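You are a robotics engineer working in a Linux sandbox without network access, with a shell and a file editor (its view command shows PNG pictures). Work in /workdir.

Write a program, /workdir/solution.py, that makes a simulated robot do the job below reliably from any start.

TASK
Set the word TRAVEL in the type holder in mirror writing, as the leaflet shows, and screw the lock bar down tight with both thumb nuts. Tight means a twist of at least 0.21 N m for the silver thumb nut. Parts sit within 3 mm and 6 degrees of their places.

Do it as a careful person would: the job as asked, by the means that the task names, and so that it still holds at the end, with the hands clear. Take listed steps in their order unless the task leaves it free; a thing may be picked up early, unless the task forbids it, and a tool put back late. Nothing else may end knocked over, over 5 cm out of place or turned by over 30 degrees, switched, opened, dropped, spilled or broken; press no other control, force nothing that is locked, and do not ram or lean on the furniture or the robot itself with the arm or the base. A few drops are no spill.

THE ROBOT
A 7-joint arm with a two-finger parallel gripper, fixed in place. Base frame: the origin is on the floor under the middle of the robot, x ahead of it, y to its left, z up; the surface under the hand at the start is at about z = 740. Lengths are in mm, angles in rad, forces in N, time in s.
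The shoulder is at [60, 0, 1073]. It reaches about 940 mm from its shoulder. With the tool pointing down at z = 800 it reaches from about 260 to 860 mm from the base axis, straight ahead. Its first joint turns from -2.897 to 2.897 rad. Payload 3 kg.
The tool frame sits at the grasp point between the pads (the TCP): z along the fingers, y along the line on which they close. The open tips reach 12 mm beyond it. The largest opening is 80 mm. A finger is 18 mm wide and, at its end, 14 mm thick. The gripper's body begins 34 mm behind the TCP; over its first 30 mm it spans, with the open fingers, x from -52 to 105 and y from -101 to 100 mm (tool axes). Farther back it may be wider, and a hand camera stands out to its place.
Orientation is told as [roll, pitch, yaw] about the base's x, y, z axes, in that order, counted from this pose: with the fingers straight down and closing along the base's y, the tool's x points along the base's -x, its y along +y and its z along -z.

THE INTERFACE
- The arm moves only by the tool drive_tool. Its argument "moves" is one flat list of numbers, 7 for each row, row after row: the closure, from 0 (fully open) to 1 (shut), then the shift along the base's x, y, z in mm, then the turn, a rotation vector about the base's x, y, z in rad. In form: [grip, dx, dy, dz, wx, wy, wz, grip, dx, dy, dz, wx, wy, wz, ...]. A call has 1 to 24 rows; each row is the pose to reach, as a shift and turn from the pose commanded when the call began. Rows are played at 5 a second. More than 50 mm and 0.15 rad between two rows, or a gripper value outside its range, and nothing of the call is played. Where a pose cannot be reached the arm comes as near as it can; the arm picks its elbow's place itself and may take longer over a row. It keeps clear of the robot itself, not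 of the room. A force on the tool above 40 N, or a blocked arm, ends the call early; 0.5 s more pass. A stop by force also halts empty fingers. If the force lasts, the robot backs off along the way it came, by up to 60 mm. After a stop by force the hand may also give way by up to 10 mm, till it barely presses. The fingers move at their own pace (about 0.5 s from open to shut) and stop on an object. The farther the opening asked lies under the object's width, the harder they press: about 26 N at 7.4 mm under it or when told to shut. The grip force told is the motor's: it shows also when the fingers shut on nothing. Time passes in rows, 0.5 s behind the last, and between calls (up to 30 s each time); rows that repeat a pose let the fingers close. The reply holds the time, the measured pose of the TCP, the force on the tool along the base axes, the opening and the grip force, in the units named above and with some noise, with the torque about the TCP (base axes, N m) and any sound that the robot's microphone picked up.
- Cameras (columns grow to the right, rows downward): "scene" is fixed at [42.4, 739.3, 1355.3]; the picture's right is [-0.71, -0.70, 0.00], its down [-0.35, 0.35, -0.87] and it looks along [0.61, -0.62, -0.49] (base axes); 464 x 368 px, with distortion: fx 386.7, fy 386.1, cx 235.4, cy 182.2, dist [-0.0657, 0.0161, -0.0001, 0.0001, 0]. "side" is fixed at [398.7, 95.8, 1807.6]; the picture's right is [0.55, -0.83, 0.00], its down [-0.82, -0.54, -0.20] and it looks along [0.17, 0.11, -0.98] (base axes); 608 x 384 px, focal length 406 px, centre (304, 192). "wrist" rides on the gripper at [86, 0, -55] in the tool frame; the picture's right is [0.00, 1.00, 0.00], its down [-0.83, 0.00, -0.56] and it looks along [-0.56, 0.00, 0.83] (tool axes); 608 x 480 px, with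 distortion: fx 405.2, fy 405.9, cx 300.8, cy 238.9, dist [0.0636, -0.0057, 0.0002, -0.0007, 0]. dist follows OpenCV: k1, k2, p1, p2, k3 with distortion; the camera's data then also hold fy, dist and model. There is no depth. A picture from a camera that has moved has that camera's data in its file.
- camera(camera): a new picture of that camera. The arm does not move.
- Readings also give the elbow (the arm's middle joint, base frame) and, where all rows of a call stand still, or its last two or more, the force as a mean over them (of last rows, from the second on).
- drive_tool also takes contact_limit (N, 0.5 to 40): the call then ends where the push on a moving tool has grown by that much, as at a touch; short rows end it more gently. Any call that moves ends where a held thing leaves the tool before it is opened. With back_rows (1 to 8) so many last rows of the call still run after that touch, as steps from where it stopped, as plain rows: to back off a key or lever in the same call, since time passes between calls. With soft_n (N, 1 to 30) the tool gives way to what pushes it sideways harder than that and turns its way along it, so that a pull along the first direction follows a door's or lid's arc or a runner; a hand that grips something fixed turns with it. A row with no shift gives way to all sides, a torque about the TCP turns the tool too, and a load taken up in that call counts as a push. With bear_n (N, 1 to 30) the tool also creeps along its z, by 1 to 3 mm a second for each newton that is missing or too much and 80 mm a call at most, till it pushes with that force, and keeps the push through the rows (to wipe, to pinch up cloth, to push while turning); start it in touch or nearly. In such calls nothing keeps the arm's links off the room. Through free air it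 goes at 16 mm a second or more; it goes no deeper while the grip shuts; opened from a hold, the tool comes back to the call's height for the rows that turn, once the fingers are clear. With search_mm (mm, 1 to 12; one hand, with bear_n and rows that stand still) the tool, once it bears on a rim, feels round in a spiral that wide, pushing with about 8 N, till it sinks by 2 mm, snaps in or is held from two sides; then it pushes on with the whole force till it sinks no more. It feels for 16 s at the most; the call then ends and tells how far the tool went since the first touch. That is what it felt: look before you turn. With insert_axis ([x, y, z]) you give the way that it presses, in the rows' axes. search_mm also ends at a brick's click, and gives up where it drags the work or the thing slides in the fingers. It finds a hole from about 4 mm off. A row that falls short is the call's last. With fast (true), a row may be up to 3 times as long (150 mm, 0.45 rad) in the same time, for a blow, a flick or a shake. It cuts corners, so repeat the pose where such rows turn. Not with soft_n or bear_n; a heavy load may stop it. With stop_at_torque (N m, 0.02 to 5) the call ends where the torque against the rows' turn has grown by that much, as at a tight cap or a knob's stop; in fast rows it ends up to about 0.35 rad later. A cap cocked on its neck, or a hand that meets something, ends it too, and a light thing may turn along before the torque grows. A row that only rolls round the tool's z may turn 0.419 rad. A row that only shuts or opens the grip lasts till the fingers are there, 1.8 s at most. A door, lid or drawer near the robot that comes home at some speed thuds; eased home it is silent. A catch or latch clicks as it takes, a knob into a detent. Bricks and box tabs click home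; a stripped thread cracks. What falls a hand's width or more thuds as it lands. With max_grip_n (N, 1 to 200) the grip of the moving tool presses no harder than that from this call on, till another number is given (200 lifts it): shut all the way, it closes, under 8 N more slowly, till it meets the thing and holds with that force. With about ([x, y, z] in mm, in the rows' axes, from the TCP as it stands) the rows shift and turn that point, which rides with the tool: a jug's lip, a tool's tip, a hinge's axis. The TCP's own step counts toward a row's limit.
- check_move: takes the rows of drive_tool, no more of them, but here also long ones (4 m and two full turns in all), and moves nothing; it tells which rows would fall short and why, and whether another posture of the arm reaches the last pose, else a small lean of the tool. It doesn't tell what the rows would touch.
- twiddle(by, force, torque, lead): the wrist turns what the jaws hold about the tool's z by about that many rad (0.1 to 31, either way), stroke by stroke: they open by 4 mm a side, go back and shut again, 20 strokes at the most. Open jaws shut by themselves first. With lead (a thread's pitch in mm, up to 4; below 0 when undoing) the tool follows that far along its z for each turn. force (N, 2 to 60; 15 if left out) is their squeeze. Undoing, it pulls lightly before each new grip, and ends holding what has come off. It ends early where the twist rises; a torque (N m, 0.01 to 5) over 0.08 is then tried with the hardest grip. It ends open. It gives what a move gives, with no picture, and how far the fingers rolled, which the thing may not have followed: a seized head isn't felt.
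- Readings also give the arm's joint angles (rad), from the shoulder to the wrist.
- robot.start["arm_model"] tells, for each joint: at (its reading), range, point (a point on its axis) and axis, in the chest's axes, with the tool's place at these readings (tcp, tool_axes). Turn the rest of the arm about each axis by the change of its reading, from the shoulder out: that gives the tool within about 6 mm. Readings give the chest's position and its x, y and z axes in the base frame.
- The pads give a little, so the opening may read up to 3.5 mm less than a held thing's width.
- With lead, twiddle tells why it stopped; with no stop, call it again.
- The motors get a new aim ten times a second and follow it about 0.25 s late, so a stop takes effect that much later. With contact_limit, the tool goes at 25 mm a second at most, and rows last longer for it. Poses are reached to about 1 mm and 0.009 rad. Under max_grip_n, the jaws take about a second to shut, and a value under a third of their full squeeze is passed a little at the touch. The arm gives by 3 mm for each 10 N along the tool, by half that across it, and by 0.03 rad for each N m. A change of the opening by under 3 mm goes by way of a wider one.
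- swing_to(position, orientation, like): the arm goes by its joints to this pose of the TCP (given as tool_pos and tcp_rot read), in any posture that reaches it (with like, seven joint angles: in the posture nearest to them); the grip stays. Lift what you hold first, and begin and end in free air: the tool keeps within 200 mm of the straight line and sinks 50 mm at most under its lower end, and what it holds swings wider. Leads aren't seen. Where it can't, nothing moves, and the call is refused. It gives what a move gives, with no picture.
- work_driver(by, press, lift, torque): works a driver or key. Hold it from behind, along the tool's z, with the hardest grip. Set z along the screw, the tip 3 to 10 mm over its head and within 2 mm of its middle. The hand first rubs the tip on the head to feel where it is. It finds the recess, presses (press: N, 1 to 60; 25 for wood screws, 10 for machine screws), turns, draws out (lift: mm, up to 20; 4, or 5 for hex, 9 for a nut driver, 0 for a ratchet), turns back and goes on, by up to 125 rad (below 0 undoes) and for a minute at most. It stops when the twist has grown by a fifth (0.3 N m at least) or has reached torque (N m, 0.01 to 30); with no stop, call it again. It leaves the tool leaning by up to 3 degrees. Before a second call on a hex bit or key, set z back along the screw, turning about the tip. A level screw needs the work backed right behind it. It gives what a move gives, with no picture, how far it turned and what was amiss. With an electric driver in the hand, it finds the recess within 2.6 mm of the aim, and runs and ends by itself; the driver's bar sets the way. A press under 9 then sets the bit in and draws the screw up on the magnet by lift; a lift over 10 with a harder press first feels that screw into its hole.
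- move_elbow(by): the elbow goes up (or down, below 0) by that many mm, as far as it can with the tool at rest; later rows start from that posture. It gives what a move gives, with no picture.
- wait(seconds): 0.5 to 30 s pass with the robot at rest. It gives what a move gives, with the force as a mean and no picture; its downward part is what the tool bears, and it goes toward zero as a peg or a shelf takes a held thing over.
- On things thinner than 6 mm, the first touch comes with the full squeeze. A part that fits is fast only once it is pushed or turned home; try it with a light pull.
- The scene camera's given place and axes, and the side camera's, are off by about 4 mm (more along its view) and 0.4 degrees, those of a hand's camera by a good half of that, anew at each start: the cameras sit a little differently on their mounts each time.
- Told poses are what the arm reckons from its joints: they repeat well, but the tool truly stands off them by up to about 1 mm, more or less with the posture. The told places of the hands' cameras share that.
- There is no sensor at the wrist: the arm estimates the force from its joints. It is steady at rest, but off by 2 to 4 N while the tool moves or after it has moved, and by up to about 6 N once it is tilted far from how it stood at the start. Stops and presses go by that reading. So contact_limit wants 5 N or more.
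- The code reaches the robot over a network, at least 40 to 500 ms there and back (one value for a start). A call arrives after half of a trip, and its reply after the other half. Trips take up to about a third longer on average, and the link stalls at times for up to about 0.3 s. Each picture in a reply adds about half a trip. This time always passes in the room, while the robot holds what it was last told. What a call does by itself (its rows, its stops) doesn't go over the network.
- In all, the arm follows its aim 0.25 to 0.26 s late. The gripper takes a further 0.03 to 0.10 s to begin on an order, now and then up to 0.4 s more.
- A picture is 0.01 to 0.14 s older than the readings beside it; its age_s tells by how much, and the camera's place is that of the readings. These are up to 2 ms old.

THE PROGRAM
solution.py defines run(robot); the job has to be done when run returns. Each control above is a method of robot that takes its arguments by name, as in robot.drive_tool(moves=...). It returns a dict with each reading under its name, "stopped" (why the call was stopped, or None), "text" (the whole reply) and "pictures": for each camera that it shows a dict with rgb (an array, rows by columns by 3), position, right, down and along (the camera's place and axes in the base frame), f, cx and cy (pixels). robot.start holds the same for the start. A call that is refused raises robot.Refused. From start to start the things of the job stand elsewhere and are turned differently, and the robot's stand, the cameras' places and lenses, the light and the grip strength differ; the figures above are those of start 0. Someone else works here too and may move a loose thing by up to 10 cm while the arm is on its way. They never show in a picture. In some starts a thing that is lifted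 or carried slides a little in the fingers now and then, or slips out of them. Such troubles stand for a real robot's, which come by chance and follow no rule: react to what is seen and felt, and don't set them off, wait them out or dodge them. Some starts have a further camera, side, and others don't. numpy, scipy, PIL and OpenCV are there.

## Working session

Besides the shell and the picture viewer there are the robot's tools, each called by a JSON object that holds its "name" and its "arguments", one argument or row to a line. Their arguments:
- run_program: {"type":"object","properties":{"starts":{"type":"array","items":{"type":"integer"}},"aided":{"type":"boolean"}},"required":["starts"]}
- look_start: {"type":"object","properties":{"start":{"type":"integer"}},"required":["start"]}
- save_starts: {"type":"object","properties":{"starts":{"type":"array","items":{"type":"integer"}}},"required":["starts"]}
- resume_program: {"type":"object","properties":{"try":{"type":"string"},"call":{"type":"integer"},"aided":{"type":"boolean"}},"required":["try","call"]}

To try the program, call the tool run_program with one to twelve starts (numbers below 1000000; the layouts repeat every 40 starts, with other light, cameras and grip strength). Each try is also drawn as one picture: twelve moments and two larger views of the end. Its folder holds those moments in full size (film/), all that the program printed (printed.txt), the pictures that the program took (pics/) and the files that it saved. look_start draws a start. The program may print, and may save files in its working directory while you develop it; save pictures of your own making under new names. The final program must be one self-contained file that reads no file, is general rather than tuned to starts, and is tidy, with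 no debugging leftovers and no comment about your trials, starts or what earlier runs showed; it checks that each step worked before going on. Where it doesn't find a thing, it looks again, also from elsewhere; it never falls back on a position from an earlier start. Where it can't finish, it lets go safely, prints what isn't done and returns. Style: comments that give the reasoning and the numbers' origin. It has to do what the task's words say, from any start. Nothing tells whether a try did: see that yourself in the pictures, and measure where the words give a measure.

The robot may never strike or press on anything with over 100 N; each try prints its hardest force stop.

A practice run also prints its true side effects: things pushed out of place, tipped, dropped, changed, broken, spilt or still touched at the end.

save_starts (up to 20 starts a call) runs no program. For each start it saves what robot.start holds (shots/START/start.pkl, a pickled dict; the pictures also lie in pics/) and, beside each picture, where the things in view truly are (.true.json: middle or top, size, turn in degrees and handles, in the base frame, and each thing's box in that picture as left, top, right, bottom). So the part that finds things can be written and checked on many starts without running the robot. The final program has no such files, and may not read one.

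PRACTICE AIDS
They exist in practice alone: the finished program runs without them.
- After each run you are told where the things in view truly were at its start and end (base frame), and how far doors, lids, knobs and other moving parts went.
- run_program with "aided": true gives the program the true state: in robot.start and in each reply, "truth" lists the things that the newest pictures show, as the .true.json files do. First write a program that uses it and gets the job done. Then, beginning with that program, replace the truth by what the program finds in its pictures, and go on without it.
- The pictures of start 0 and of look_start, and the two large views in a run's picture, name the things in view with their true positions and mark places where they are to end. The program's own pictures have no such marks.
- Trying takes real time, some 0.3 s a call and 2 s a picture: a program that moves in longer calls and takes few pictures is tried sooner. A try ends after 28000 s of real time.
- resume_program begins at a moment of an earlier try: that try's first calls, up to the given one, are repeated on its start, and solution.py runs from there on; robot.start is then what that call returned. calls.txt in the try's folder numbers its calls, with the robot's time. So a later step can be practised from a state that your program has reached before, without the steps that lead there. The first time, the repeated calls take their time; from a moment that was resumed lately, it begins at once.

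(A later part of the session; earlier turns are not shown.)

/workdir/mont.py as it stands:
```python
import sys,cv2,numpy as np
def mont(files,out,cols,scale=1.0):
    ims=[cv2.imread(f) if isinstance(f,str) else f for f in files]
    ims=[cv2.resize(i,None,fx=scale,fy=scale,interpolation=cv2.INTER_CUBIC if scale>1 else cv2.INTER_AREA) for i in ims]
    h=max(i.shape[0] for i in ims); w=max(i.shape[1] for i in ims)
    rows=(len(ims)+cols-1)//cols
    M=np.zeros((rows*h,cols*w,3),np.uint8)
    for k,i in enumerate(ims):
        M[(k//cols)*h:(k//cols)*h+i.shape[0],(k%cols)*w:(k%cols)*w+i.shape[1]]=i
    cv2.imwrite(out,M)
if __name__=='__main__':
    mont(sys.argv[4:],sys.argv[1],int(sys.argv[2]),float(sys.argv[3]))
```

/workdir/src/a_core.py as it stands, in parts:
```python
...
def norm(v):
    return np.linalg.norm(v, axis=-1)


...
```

View /workdir/v/a.png

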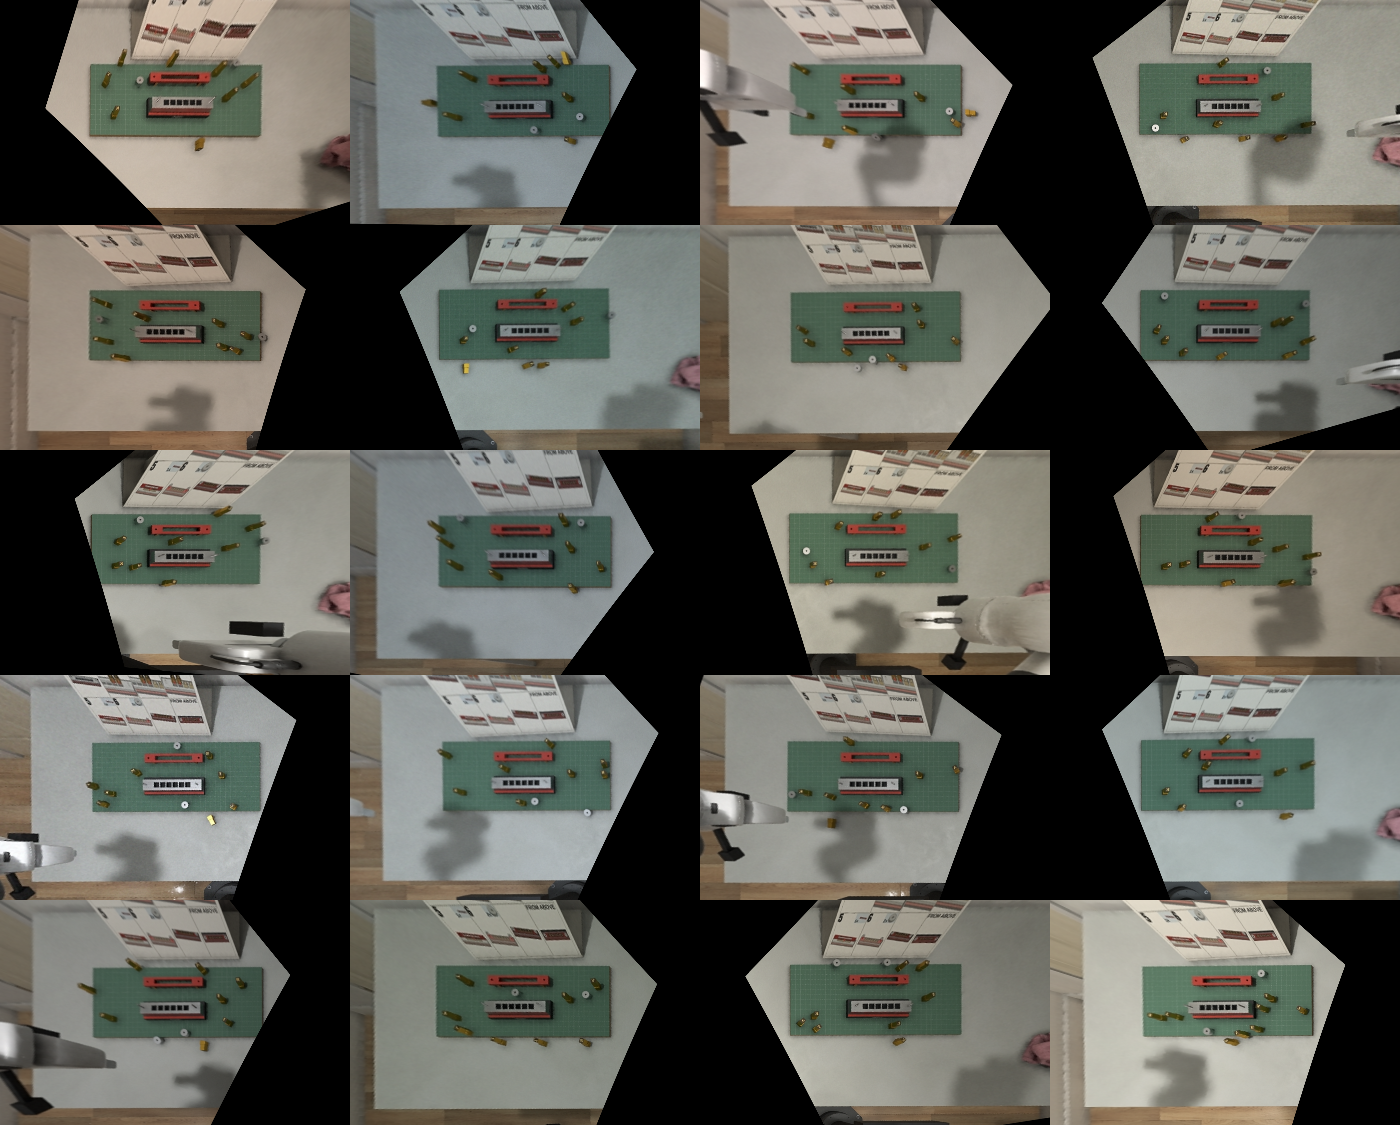

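{"name": "run_program", "arguments": {
  "starts": [2,3,4,5,7,8,11,12,22,25,33,39],
  "aided": true
}}

```text
start 2: the program ran to its end; ended at 78 s after 49 calls; force stops 0; side effects: none; picture: runs/006_start2/film.png
truly, at the start (base frame, mm): brass letter v type middle [697.0, 487.0, 750.0], turned 93.0 degrees; brass letter e type middle [822.0, 35.0, 769.0], turned -9.0 degrees; brass letter t type middle [787.0, 309.0, 769.0], turned -15.0 degrees; brass letter a type middle [542.0, -70.0, 759.0], turned -8.0 degrees; brass letter l type middle [863.0, -57.0, 758.0], turned -91.0 degrees; brass letter r type middle [841.0, -20.0, 769.0], turned -137.0 degrees; lock bar middle [775.0, 120.0, 765.0], turned -90.0 degrees; silver thumb nut middle [583.0, 66.0, 757.0], turned -98.0 degrees; silver thumb nut middle [633.0, -112.0, 757.0], turned 140.0 degrees; brass letter k type middle [635.0, 370.0, 769.0], turned -90.0 degrees; type holder middle [665.0, 120.0, 776.0], turned -90.0 degrees
truly, at the end (base frame, mm): brass letter v type middle [697.0, 487.0, 750.0], turned 93.0 degrees; brass letter e type middle [822.0, 35.0, 769.0], turned -9.0 degrees; brass letter t type middle [787.0, 309.0, 769.0], turned -15.0 degrees; brass letter a type middle [542.0, -70.0, 759.0], turned -8.0 degrees; brass letter l type middle [863.0, -57.0, 758.0], turned -91.0 degrees; brass letter r type middle [841.0, -20.0, 769.0], turned -137.0 degrees; lock bar middle [775.0, 120.0, 765.0], turned -90.0 degrees; silver thumb nut middle [583.0, 66.0, 757.0], turned -98.0 degrees; silver thumb nut middle [633.0, -112.0, 757.0], turned 140.0 degrees; brass letter k type middle [635.0, 370.0, 769.0], turned -90.0 degrees; type holder middle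 [665.0, 120.0, 776.0], turned -90.0 degrees; green project board middle [705.0, 120.0, 751.0], turned -90.0 degrees; journal title leaflet middle [970.0, 120.0, 873.0], turned -90.0 degrees

start 3: the program ran to its end; ended at 76 s after 51 calls; force stops 0; side effects: none; picture: runs/006_start3/film.png
truly, at the start (base frame, mm): brass letter v type middle [623.0, 313.0, 769.0], turned 151.0 degrees; brass letter e type middle [722.0, 324.0, 769.0], turned 58.0 degrees; brass letter t type middle [629.0, 260.0, 769.0], turned 14.0 degrees; brass letter a type middle [516.0, -3.0, 769.0], turned 95.0 degrees; brass letter l type middle [732.0, -163.0, 769.0], turned 121.0 degrees; brass letter r type middle [478.0, -94.0, 750.0], turned -31.0 degrees; lock bar middle [725.0, 70.0, 765.0], turned -90.0 degrees; silver thumb nut middle [505.0, 175.0, 749.0], turned 38.0 degrees; silver thumb nut middle [503.0, -223.0, 749.0], turned -20.0 degrees; brass letter f type middle [655.0, -120.0, 769.0], turned -90.0 degrees; type holder middle [615.0, 70.0, 776.0], turned -90.0 degrees; green project board middle [655.0, 70.0, 751.0], turned -90.0 degrees
truly, at the end (base frame, mm): brass letter v type middle [623.0, 313.0, 769.0], turned 151.0 degrees; brass letter e type middle [722.0, 324.0, 769.0], turned 58.0 degrees; brass letter t type middle [629.0, 260.0, 769.0], turned 14.0 degrees; brass letter a type middle [516.0, -3.0, 769.0], turned 95.0 degrees; brass letter l type middle [732.0, -163.0, 769.0], turned 121.0 degrees; brass letter r type middle [478.0, -94.0, 750.0], turned -31.0 degrees; lock bar middle [725.0, 70.0, 765.0], turned -90.0 degrees; silver thumb nut middle [505.0, 175.0, 749.0], turned 38.0 degrees; silver thumb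 nut middle [503.0, -223.0, 749.0], turned -20.0 degrees; brass letter k type middle [585.0, 320.0, 769.0], turned -90.0 degrees; type holder middle [615.0, 70.0, 776.0], turned -90.0 degrees; green project board middle [655.0, 70.0, 751.0], turned -90.0 degrees; journal title leaflet middle [924.0, 69.0, 873.0], turned -93.0 degrees

start 4: the program ran to its end; ended at 64 s after 51 calls; force stops 0; side effects: none; picture: runs/006_start4/film.png
truly, at the start (base frame, mm): brass letter v type middle [531.0, 205.0, 750.0], turned -20.0 degrees; brass letter e type middle [812.0, 288.0, 769.0], turned 138.0 degrees; brass letter t type middle [733.0, 105.0, 769.0], turned -177.0 degrees; brass letter a type middle [576.0, 99.0, 769.0], turned 112.0 degrees; brass letter l type middle [652.0, -361.0, 750.0], turned 89.0 degrees; brass letter r type middle [605.0, -309.0, 769.0], turned 61.0 degrees; lock bar middle [775.0, 20.0, 765.0], turned -90.0 degrees; silver thumb nut middle [558.0, 11.0, 752.0], turned 144.0 degrees; silver thumb nut middle [652.0, -283.0, 757.0], turned 9.0 degrees; type holder middle [665.0, 20.0, 776.0], turned -90.0 degrees; green project board middle [705.0, 20.0, 751.0], turned -90.0 degrees; brass letter f type middle [705.0, -170.0, 769.0], turned -90.0 degrees; brass letter k type middle [635.0, 270.0, 769.0], turned -90.0 degrees
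truly, at the end (base frame, mm): brass letter v type middle [531.0, 205.0, 750.0], turned -20.0 degrees; brass letter e type middle [812.0, 288.0, 769.0], turned 138.0 degrees; brass letter t type middle [733.0, 105.0, 769.0], turned -177.0 degrees; brass letter a type middle [576.0, 99.0, 769.0], turned 112.0 degrees; brass letter l type middle [652.0, -361.0, 750.0], turned 89.0 degrees; brass letter r type middle [605.0, -309.0, 769.0], turned 61.0 degrees; lock bar middle [775.0, 20.0, 765.0], turned -90.0 degrees; silver thumb nut middle [558.0, 11.0, 752.0], turned 144.0 degrees; silver thumb nut middle [652.0, -283.0, 757.0], turned 9.0 degrees; brass letter k type middle [635.0, 270.0, 769.0], turned -90.0 degrees; type holder middle [665.0, 20.0, 776.0], turned -90.0 degrees; green project board middle [705.0, 20.0, 751.0], turned -90.0 degrees; journal title leaflet middle [975.0, 43.0, 873.0], turned -88.0 degrees

start 5: the program ran to its end; ended at 58 s after 51 calls; force stops 0; side effects: none; picture: runs/006_start5/film.png
truly, at the start (base frame, mm): brass letter v type middle [814.0, 350.0, 758.0], turned 90.0 degrees; brass letter e type middle [605.0, 455.0, 769.0], turned 176.0 degrees; brass letter t type middle [709.0, 481.0, 769.0], turned 96.0 degrees; brass letter a type middle [497.0, -44.0, 759.0], turned -33.0 degrees; brass letter l type middle [529.0, -121.0, 769.0], turned -127.0 degrees; brass letter r type middle [475.0, 110.0, 750.0], turned -10.0 degrees; lock bar middle [725.0, 170.0, 765.0], turned -90.0 degrees; silver thumb nut middle [503.0, 279.0, 749.0], turned -116.0 degrees; silver thumb nut middle [790.0, 174.0, 757.0], turned -20.0 degrees
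truly, at the end (base frame, mm): brass letter v type middle [814.0, 350.0, 758.0], turned 90.0 degrees; brass letter e type middle [605.0, 455.0, 769.0], turned 176.0 degrees; brass letter t type middle [709.0, 481.0, 769.0], turned 96.0 degrees; brass letter a type middle [497.0, -44.0, 759.0], turned -33.0 degrees; brass letter l type middle [529.0, -121.0, 769.0], turned -127.0 degrees; brass letter r type middle [475.0, 110.0, 750.0], turned -10.0 degrees; lock bar middle [725.0, 170.0, 765.0], turned -90.0 degrees; silver thumb nut middle [503.0, 279.0, 749.0], turned -116.0 degrees; silver thumb nut middle [790.0, 174.0, 757.0], turned -20.0 degrees; brass letter k type middle [585.0, 420.0, 769.0], turned -90.0 degrees; type holder middle [615.0, 170.0, 776.0], turned -90.0 degrees; green project board middle [655.0, 170.0, 751.0], turned -90.0 degrees; journal title leaflet middle [920.0, 170.0, 873.0], turned -90.0 degrees; brass letter f type middle [655.0, -20.0, 769.0], turned -90.0 degrees

start 7: the program ran to its end; ended at 69 s after 47 calls; force stops 0; side effects: none; picture: runs/006_start7/film.png
truly, at the start (base frame, mm): brass letter v type middle [544.0, 254.0, 769.0], turned -136.0 degrees; brass letter e type middle [784.0, 4.0, 769.0], turned -163.0 degrees; brass letter t type middle [534.0, 151.0, 769.0], turned -162.0 degrees; brass letter a type middle [672.0, -120.0, 769.0], turned 92.0 degrees; brass letter l type middle [846.0, -123.0, 750.0], turned -176.0 degrees; brass letter r type middle [527.0, 44.0, 769.0], turned -146.0 degrees; lock bar middle [725.0, 120.0, 765.0], turned -90.0 degrees; silver thumb nut middle [782.0, 145.0, 757.0], turned 102.0 degrees; silver thumb nut middle [605.0, -156.0,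 757.0], turned 104.0 degrees; brass letter k type middle [585.0, 370.0, 769.0], turned -90.0 degrees; type holder middle [615.0, 120.0, 776.0], turned -90.0 degrees; green project board middle [655.0, 120.0, 751.0], turned -90.0 degrees
truly, at the end (base frame, mm): brass letter v type middle [544.0, 254.0, 769.0], turned -136.0 degrees; brass letter e type middle [784.0, 4.0, 769.0], turned -163.0 degrees; brass letter t type middle [534.0, 151.0, 769.0], turned -162.0 degrees; brass letter a type middle [672.0, -120.0, 769.0], turned 92.0 degrees; brass letter l type middle [846.0, -123.0, 750.0], turned -176.0 degrees; brass letter r type middle [527.0, 44.0, 769.0], turned -146.0 degrees; lock bar middle [725.0, 120.0, 765.0], turned -90.0 degrees; silver thumb nut middle [782.0, 145.0, 757.0], turned 102.0 degrees; silver thumb nut middle [605.0, -156.0, 757.0], turned 104.0 degrees; brass letter k type middle [585.0, 370.0, 769.0], turned -90.0 degrees; type holder middle [615.0, 120.0, 776.0], turned -90.0 degrees; green project board middle [655.0, 120.0, 751.0], turned -90.0 degrees; journal title leaflet middle [924.0, 120.0, 873.0], turned -91.0 degrees; brass letter f type middle [655.0, -70.0, 769.0], turned -90.0 degrees

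start 8: the program ran to its end; ended at 59 s after 47 calls; force stops 0; side effects: none; picture: runs/006_start8/film.png
truly, at the start (base frame, mm): brass letter v type middle [569.0, 204.0, 769.0], turned -71.0 degrees; brass letter e type middle [729.0, 125.0, 769.0], turned -135.0 degrees; brass letter t type middle [782.0, 278.0, 769.0], turned 71.0 degrees; brass letter a type middle [656.0, -278.0, 769.0], turned -11.0 degrees; brass letter l type middle [599.0, -238.0, 769.0], turned 142.0 degrees; brass letter r type middle [612.0, -188.0, 769.0], turned -74.0 degrees; lock bar middle [775.0, 20.0, 765.0], turned -90.0 degrees; silver thumb nut middle [721.0, 298.0, 757.0], turned 18.0 degrees; silver thumb nut middle [657.0, -328.0, 751.0], turned -59.0 degrees; type holder middle [665.0, 20.0, 776.0], turned -90.0 degrees
truly, at the end (base frame, mm): brass letter v type middle [569.0, 204.0, 769.0], turned -71.0 degrees; brass letter e type middle [729.0, 125.0, 769.0], turned -135.0 degrees; brass letter t type middle [782.0, 278.0, 769.0], turned 71.0 degrees; brass letter a type middle [726.0, -239.0, 769.0], turned 1.0 degrees; brass letter l type middle [599.0, -238.0, 769.0], turned 142.0 degrees; brass letter r type middle [612.0, -188.0, 769.0], turned -74.0 degrees; lock bar middle [775.0, 20.0, 765.0], turned -90.0 degrees; silver thumb nut middle [721.0, 298.0, 757.0], turned 18.0 degrees; silver thumb nut middle [657.0, -328.0, 751.0], turned -59.0 degrees; brass letter k type middle [635.0, 270.0, 769.0], turned -90.0 degrees; type holder middle [665.0, 20.0, 776.0], turned -90.0 degrees; green project board middle [705.0, 20.0, 751.0], turned -90.0 degrees; journal title leaflet middle [971.0, 15.0, 873.0], turned -87.0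 degrees

start 11: the program ran to its end; ended at 57 s after 47 calls; force stops 0; side effects: none; picture: runs/006_start11/film.png
truly, at the start (base frame, mm): brass letter v type middle [519.0, 287.0, 769.0], turned -29.0 degrees; brass letter e type middle [670.0, 378.0, 769.0], turned 22.0 degrees; brass letter t type middle [814.0, 134.0, 758.0], turned -78.0 degrees; brass letter a type middle [698.0, -182.0, 769.0], turned -130.0 degrees; brass letter l type middle [759.0, -150.0, 769.0], turned -160.0 degrees; brass letter r type middle [504.0, -213.0, 759.0], turned -7.0 degrees; lock bar middle [725.0, 70.0, 765.0], turned -90.0 degrees; silver thumb nut middle [641.0, 233.0, 757.0], turned -79.0 degrees; silver thumb nut middle [496.0, -135.0, 747.0], turned -162.0 degrees; brass letter f type middle [655.0, -120.0, 769.0], turned -90.0 degrees
truly, at the end (base frame, mm): brass letter v type middle [519.0, 287.0, 769.0], turned -29.0 degrees; brass letter e type middle [670.0, 378.0, 769.0], turned 22.0 degrees; brass letter t type middle [814.0, 134.0, 758.0], turned -78.0 degrees; brass letter a type middle [698.0, -182.0, 769.0], turned -130.0 degrees; brass letter l type middle [759.0, -150.0, 769.0], turned -160.0 degrees; brass letter r type middle [504.0, -213.0, 759.0], turned -7.0 degrees; lock bar middle [725.0, 70.0, 765.0], turned -90.0 degrees; silver thumb nut middle [641.0, 233.0, 757.0], turned -79.0 degrees; silver thumb nut middle [496.0, -135.0, 747.0], turned -162.0 degrees; brass letter k type middle [585.0, 320.0, 769.0], turned -90.0 degrees; type holder middle [615.0, 70.0, 776.0], turned -90.0 degrees; green project board middle [655.0, 70.0, 751.0], turned -90.0 degrees; journal title leaflet middle [924.0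, 75.0, 873.0], turned -90.0 degrees

start 12: the program ran to its end; ended at 52 s after 45 calls; force stops 0; side effects: none; picture: runs/006_start12/film.png
truly, at the start (base frame, mm): brass letter v type middle [649.0, 172.0, 769.0], turned -59.0 degrees; brass letter e type middle [625.0, 0.0, 769.0], turned -54.0 degrees; brass letter t type middle [736.0, 348.0, 769.0], turned 47.0 degrees; brass letter a type middle [822.0, -101.0, 769.0], turned 104.0 degrees; brass letter l type middle [590.0, -43.0, 759.0], turned 166.0 degrees; brass letter r type middle [689.0, -255.0, 769.0], turned -121.0 degrees; lock bar middle [825.0, 70.0, 765.0], turned -90.0 degrees; silver thumb nut middle [588.0, 141.0, 747.0], turned 119.0 degrees; silver thumb nut middle [619.0, 74.0, 757.0], turned -156.0 degrees
truly, at the end (base frame, mm): brass letter v type middle [649.0, 172.0, 769.0], turned -59.0 degrees; brass letter e type middle [625.0, 0.0, 769.0], turned -54.0 degrees; brass letter t type middle [736.0, 348.0, 769.0], turned 47.0 degrees; brass letter a type middle [822.0, -101.0, 769.0], turned 104.0 degrees; brass letter l type middle [590.0, -43.0, 759.0], turned 166.0 degrees; brass letter r type middle [689.0, -255.0, 769.0], turned -121.0 degrees; lock bar middle [825.0, 70.0, 765.0], turned -90.0 degrees; silver thumb nut middle [588.0, 141.0, 747.0], turned 119.0 degrees; silver thumb nut middle [619.0, 74.0, 757.0], turned -156.0 degrees; brass letter k type middle [685.0, 320.0, 769.0], turned -90.0 degrees; type holder middle [715.0, 70.0, 776.0], turned -90.0 degrees; green project board middle [755.0, 70.0, 751.0], turned -90.0 degrees; journal title leaflet middle [1026.0, 57.0, 873.0], turned -89.0 degrees; brass letter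 f type middle [755.0, -120.0, 769.0], turned -90.0 degrees

start 22: the program ran to its end; ended at 77 s after 47 calls; force stops 0; side effects: none; picture: runs/006_start22/film.png
truly, at the start (base frame, mm): brass letter v type middle [875.0, 294.0, 769.0], turned 119.0 degrees; brass letter e type middle [693.0, 399.0, 769.0], turned -175.0 degrees; brass letter t type middle [621.0, 230.0, 769.0], turned 119.0 degrees; brass letter a type middle [725.0, -90.0, 769.0], turned 92.0 degrees; brass letter l type middle [781.0, 127.0, 769.0], turned 176.0 degrees; brass letter r type middle [621.0, 5.0, 769.0], turned 56.0 degrees; lock bar middle [825.0, 220.0, 765.0], turned -90.0 degrees; silver thumb nut middle [884.0, 174.0, 757.0], turned -142.0 degrees; silver thumb nut middle [666.0, -107.0, 757.0], turned -127.0 degrees; brass letter f type middle [755.0, 30.0, 769.0], turned -90.0 degrees; type holder middle [715.0, 220.0, 776.0], turned -90.0 degrees; green project board middle [755.0, 220.0, 751.0], turned -90.0 degrees
truly, at the end (base frame, mm): brass letter v type middle [875.0, 294.0, 769.0], turned 119.0 degrees; brass letter e type middle [693.0, 399.0, 769.0], turned -175.0 degrees; brass letter t type middle [621.0, 230.0, 769.0], turned 119.0 degrees; brass letter a type middle [725.0, -90.0, 769.0], turned 92.0 degrees; brass letter l type middle [772.0, 74.0, 769.0], turned 176.0 degrees; brass letter r type middle [621.0, 5.0, 769.0], turned 56.0 degrees; lock bar middle [825.0, 220.0, 765.0], turned -90.0 degrees; silver thumb nut middle [884.0, 174.0, 757.0], turned -142.0 degrees; silver thumb nut middle [666.0, -107.0, 757.0], turned -127.0 degrees; brass letter f type middle [755.0, 30.0, 769.0], turned -90.0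 degrees; type holder middle [715.0, 220.0, 776.0], turned -90.0 degrees; green project board middle [755.0, 220.0, 751.0], turned -90.0 degrees; journal title leaflet middle [1020.0, 296.0, 873.0], turned -91.0 degrees

start 25: the program ran to its end; ended at 62 s after 49 calls; force stops 0; side effects: none; picture: runs/006_start25/film.png
truly, at the start (base frame, mm): brass letter v type middle [583.0, 517.0, 769.0], turned 24.0 degrees; brass letter e type middle [361.0, 602.0, 769.0], turned -135.0 degrees; brass letter t type middle [474.0, 722.0, 769.0], turned 68.0 degrees; brass letter a type middle [486.0, 433.0, 769.0], turned 24.0 degrees; brass letter l type middle [573.0, 323.0, 769.0], turned 106.0 degrees; brass letter r type middle [576.0, 217.0, 750.0], turned 132.0 degrees; lock bar middle [569.0, 597.0, 765.0], turned -45.0 degrees; silver thumb nut middle [267.0, 591.0, 751.0], turned 13.0 degrees; silver thumb nut middle [773.0, 357.0, 757.0], turned 88.0 degrees; type holder middle [491.0, 520.0, 776.0], turned -45.0 degrees; brass letter k type middle [293.0, 675.0, 769.0], turned -45.0 degrees
truly, at the end (base frame, mm): brass letter v type middle [583.0, 517.0, 769.0], turned 24.0 degrees; brass letter e type middle [361.0, 602.0, 769.0], turned -135.0 degrees; brass letter t type middle [474.0, 722.0, 769.0], turned 68.0 degrees; brass letter a type middle [486.0, 433.0, 769.0], turned 24.0 degrees; brass letter l type middle [573.0, 323.0, 769.0], turned 106.0 degrees; brass letter r type middle [576.0, 217.0, 750.0], turned 132.0 degrees; lock bar middle [569.0, 597.0, 765.0], turned -45.0 degrees; silver thumb nut middle [267.0, 591.0, 751.0], turned 13.0 degrees; silver thumb nut middle [773.0, 357.0, 757.0],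 turned 88.0 degrees; brass letter k type middle [293.0, 675.0, 769.0], turned -45.0 degrees; type holder middle [491.0, 520.0, 776.0], turned -45.0 degrees; green project board middle [520.0, 548.0, 751.0], turned -45.0 degrees

start 33: the program ran to its end; ended at 65 s after 47 calls; force stops 0; side effects: none; picture: runs/006_start33/film.png
truly, at the start (base frame, mm): brass letter v type middle [775.0, 316.0, 769.0], turned -174.0 degrees; brass letter e type middle [697.0, 388.0, 769.0], turned 62.0 degrees; brass letter t type middle [535.0, 251.0, 769.0], turned -71.0 degrees; brass letter a type middle [600.0, -259.0, 750.0], turned -80.0 degrees; brass letter l type middle [702.0, -188.0, 769.0], turned 162.0 degrees; brass letter r type middle [540.0, -133.0, 769.0], turned -164.0 degrees; lock bar middle [725.0, 120.0, 765.0], turned -90.0 degrees; silver thumb nut middle [780.0, 405.0, 757.0], turned 35.0 degrees; silver thumb nut middle [489.0, 57.0, 747.0], turned -148.0 degrees; brass letter k type middle [585.0, 370.0, 769.0], turned -90.0 degrees; type holder middle [615.0, 120.0, 776.0], turned -90.0 degrees; green project board middle [655.0, 120.0, 751.0], turned -90.0 degrees
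truly, at the end (base frame, mm): brass letter v type middle [775.0, 316.0, 769.0], turned -174.0 degrees; brass letter e type middle [697.0, 388.0, 769.0], turned 62.0 degrees; brass letter t type middle [535.0, 251.0, 769.0], turned -71.0 degrees; brass letter a type middle [600.0, -259.0, 750.0], turned -80.0 degrees; brass letter l type middle [702.0, -188.0, 769.0], turned 162.0 degrees; brass letter r type middle [540.0, -133.0, 769.0], turned -164.0 degrees; lock bar middle [725.0, 120.0, 765.0], turned -90.0 degrees; silver thumb nut middle [780.0, 405.0, 757.0], turned 35.0 degrees; silver thumb nut middle [489.0, 57.0, 747.0], turned -148.0 degrees; brass letter k type middle [585.0, 370.0, 769.0], turned -90.0 degrees; type holder middle [615.0, 120.0, 776.0], turned -90.0 degrees; green project board middle [655.0, 120.0, 751.0], turned -90.0 degrees; brass letter f type middle [655.0, -70.0, 769.0], turned -90.0 degrees

start 39: the program ran to its end; ended at 59 s after 49 calls; force stops 0; side effects: none; picture: runs/006_start39/film.png
truly, at the start (base frame, mm): brass letter v type middle [541.0, -42.0, 769.0], turned -137.0 degrees; brass letter e type middle [755.0, 213.0, 769.0], turned 17.0 degrees; brass letter t type middle [731.0, 345.0, 769.0], turned 161.0 degrees; brass letter a type middle [772.0, 23.0, 769.0], turned 150.0 degrees; brass letter l type middle [475.0, -133.0, 750.0], turned 95.0 degrees; brass letter r type middle [471.0, -155.0, 750.0], turned -15.0 degrees; lock bar middle [725.0, 70.0, 765.0], turned -90.0 degrees; silver thumb nut middle [679.0, 110.0, 757.0], turned 1.0 degrees; silver thumb nut middle [781.0, -180.0, 757.0], turned 38.0 degrees; pink t-shirt middle [438.0, -624.0, 763.0], its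 own corners (two of the hem, then the upper outer ends) [[494.0, -673.0, 775.0], [342.0, -675.0, 742.0], [424.0, -529.0, 741.0], [513.0, -656.0, 767.0]], the middle of its top edge [505.0, -670.0, 742.0], 25% lying open; brass letter f type middle [655.0, -120.0, 769.0], turned -90.0 degrees
truly, at the end (base frame, mm): brass letter v type middle [541.0, -42.0, 769.0], turned -137.0 degrees; brass letter e type middle [755.0, 213.0, 769.0], turned 17.0 degrees; brass letter t type middle [731.0, 345.0, 769.0], turned 161.0 degrees; brass letter a type middle [772.0, 23.0, 769.0], turned 150.0 degrees; brass letter l type middle [475.0, -133.0, 750.0], turned 95.0 degrees; brass letter r type middle [471.0, -155.0, 750.0], turned -15.0 degrees; lock bar middle [725.0, 70.0, 765.0], turned -90.0 degrees; silver thumb nut middle [679.0, 110.0, 757.0], turned 1.0 degrees; silver thumb nut middle [781.0, -180.0, 757.0], turned 38.0 degrees; brass letter k type middle [585.0, 320.0, 769.0], turned -90.0 degrees; type holder middle [615.0, 70.0, 776.0], turned -90.0 degrees; green project board middle [655.0, 70.0, 751.0], turned -90.0 degrees; journal title leaflet middle [920.0, 88.0, 873.0], turned -87.0 degrees; brass letter f type middle [655.0, -120.0, 769.0], turned -90.0 degrees
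```

```bash
cd /workdir; cat > ds.py <<'E'
import pickle,glob,cv2,numpy as np
from mont import mont
STARTS=[2,3,4,5,7,8,11,12,22,25,33,39]
def load(s): return pickle.load(open(f'runs/006_start{s}/views.pkl','rb'))
def proj(p,X):
    R=np.array([p['right'],p['down'],p['along']]); c=(X-p['position'])@R.T
    z=np.maximum(c[...,2],1);x=c[...,0]/z; y=c[...,1]/z; k1,k2,p1,p2,k3=p.get('dist',np.zeros(5)); r=np.minimum(x*x+y*y,1.5); g=1+k1*r+k2*r*r
    return np.stack([p['f']*(x*g+2*p1*x*y+p2*(r+2*x*x))+p['cx'],p.get('fy',p['f'])*(y*g+p1*(r+2*y*y)+2*p2*x*y)+p['cy']],-1)
def crop(p,c,r=55,img=None):
    uv=proj(p,np.array(c,float)); return cv2.getRectSubPix(np.ascontiguousarray(p['rgb'] if img is None else img),(2*r,2*r),(float(round(uv[0]))+.5,float(round(uv[1]))+.5))[::-1,::-1,::-1]
E
python3 - <<'E'
from ds import *
a=[];b=[]
for s in STARTS:
    V=load(s); things=[t for t in V[12][3] if 'letter' in t['name'] or 'nut' in t['name']]
    for (tag,p,d,tr),t in zip([v for v in V if v[0].startswith('close')],[t for t in things for k in range(1 if t['tilt']<3 else 2)]):
        (b if 'nut' in tag else a).append(crop(p,t['centre'],50))
mont(a+b,'v/a.png',15)
E
```

```text
(no output)
```

View /workdir/v/a.png

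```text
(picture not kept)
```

```bash
cd /workdir
python3 - <<'E'
from ds import *
o=[]
for s,i in ((25,8),(8,8),(11,11)):
    p=load(s)[i][1]; im=p['rgb'][::-1,::-1]; f=cv2.GaussianBlur(im.astype('f4'),(0,0),0.8); L=np.log(f+4)
    yel=(L[...,0]+L[...,1])/2-L[...,2]; red=L[...,0]-L[...,1]
    o+=[im[...,::-1],cv2.applyColorMap(np.clip((yel+.25)*128,0,255).astype('u1'),cv2.COLORMAP_TURBO),cv2.applyColorMap(np.clip((red+1)*128,0,255).astype('u1'),cv2.COLORMAP_TURBO)]
mont(o,'v/a.png',3,0.75)
o=[]
for s in (8,25,4):
    V=load(s); t=[t for t in V[12][3] if 'nut' in t['name'] and t['tilt']>3][0]
    for v in V:
        if 'nut' in v[0] and np.linalg.norm(proj(v[1],np.array(t['centre']))-[304,240])<50: o.append(cv2.convertScaleAbs(crop(v[1],t['centre'],45),alpha=1.7))
mont(o[:4],'v/b.png',4,4)
E
```

```text
(no output)
```

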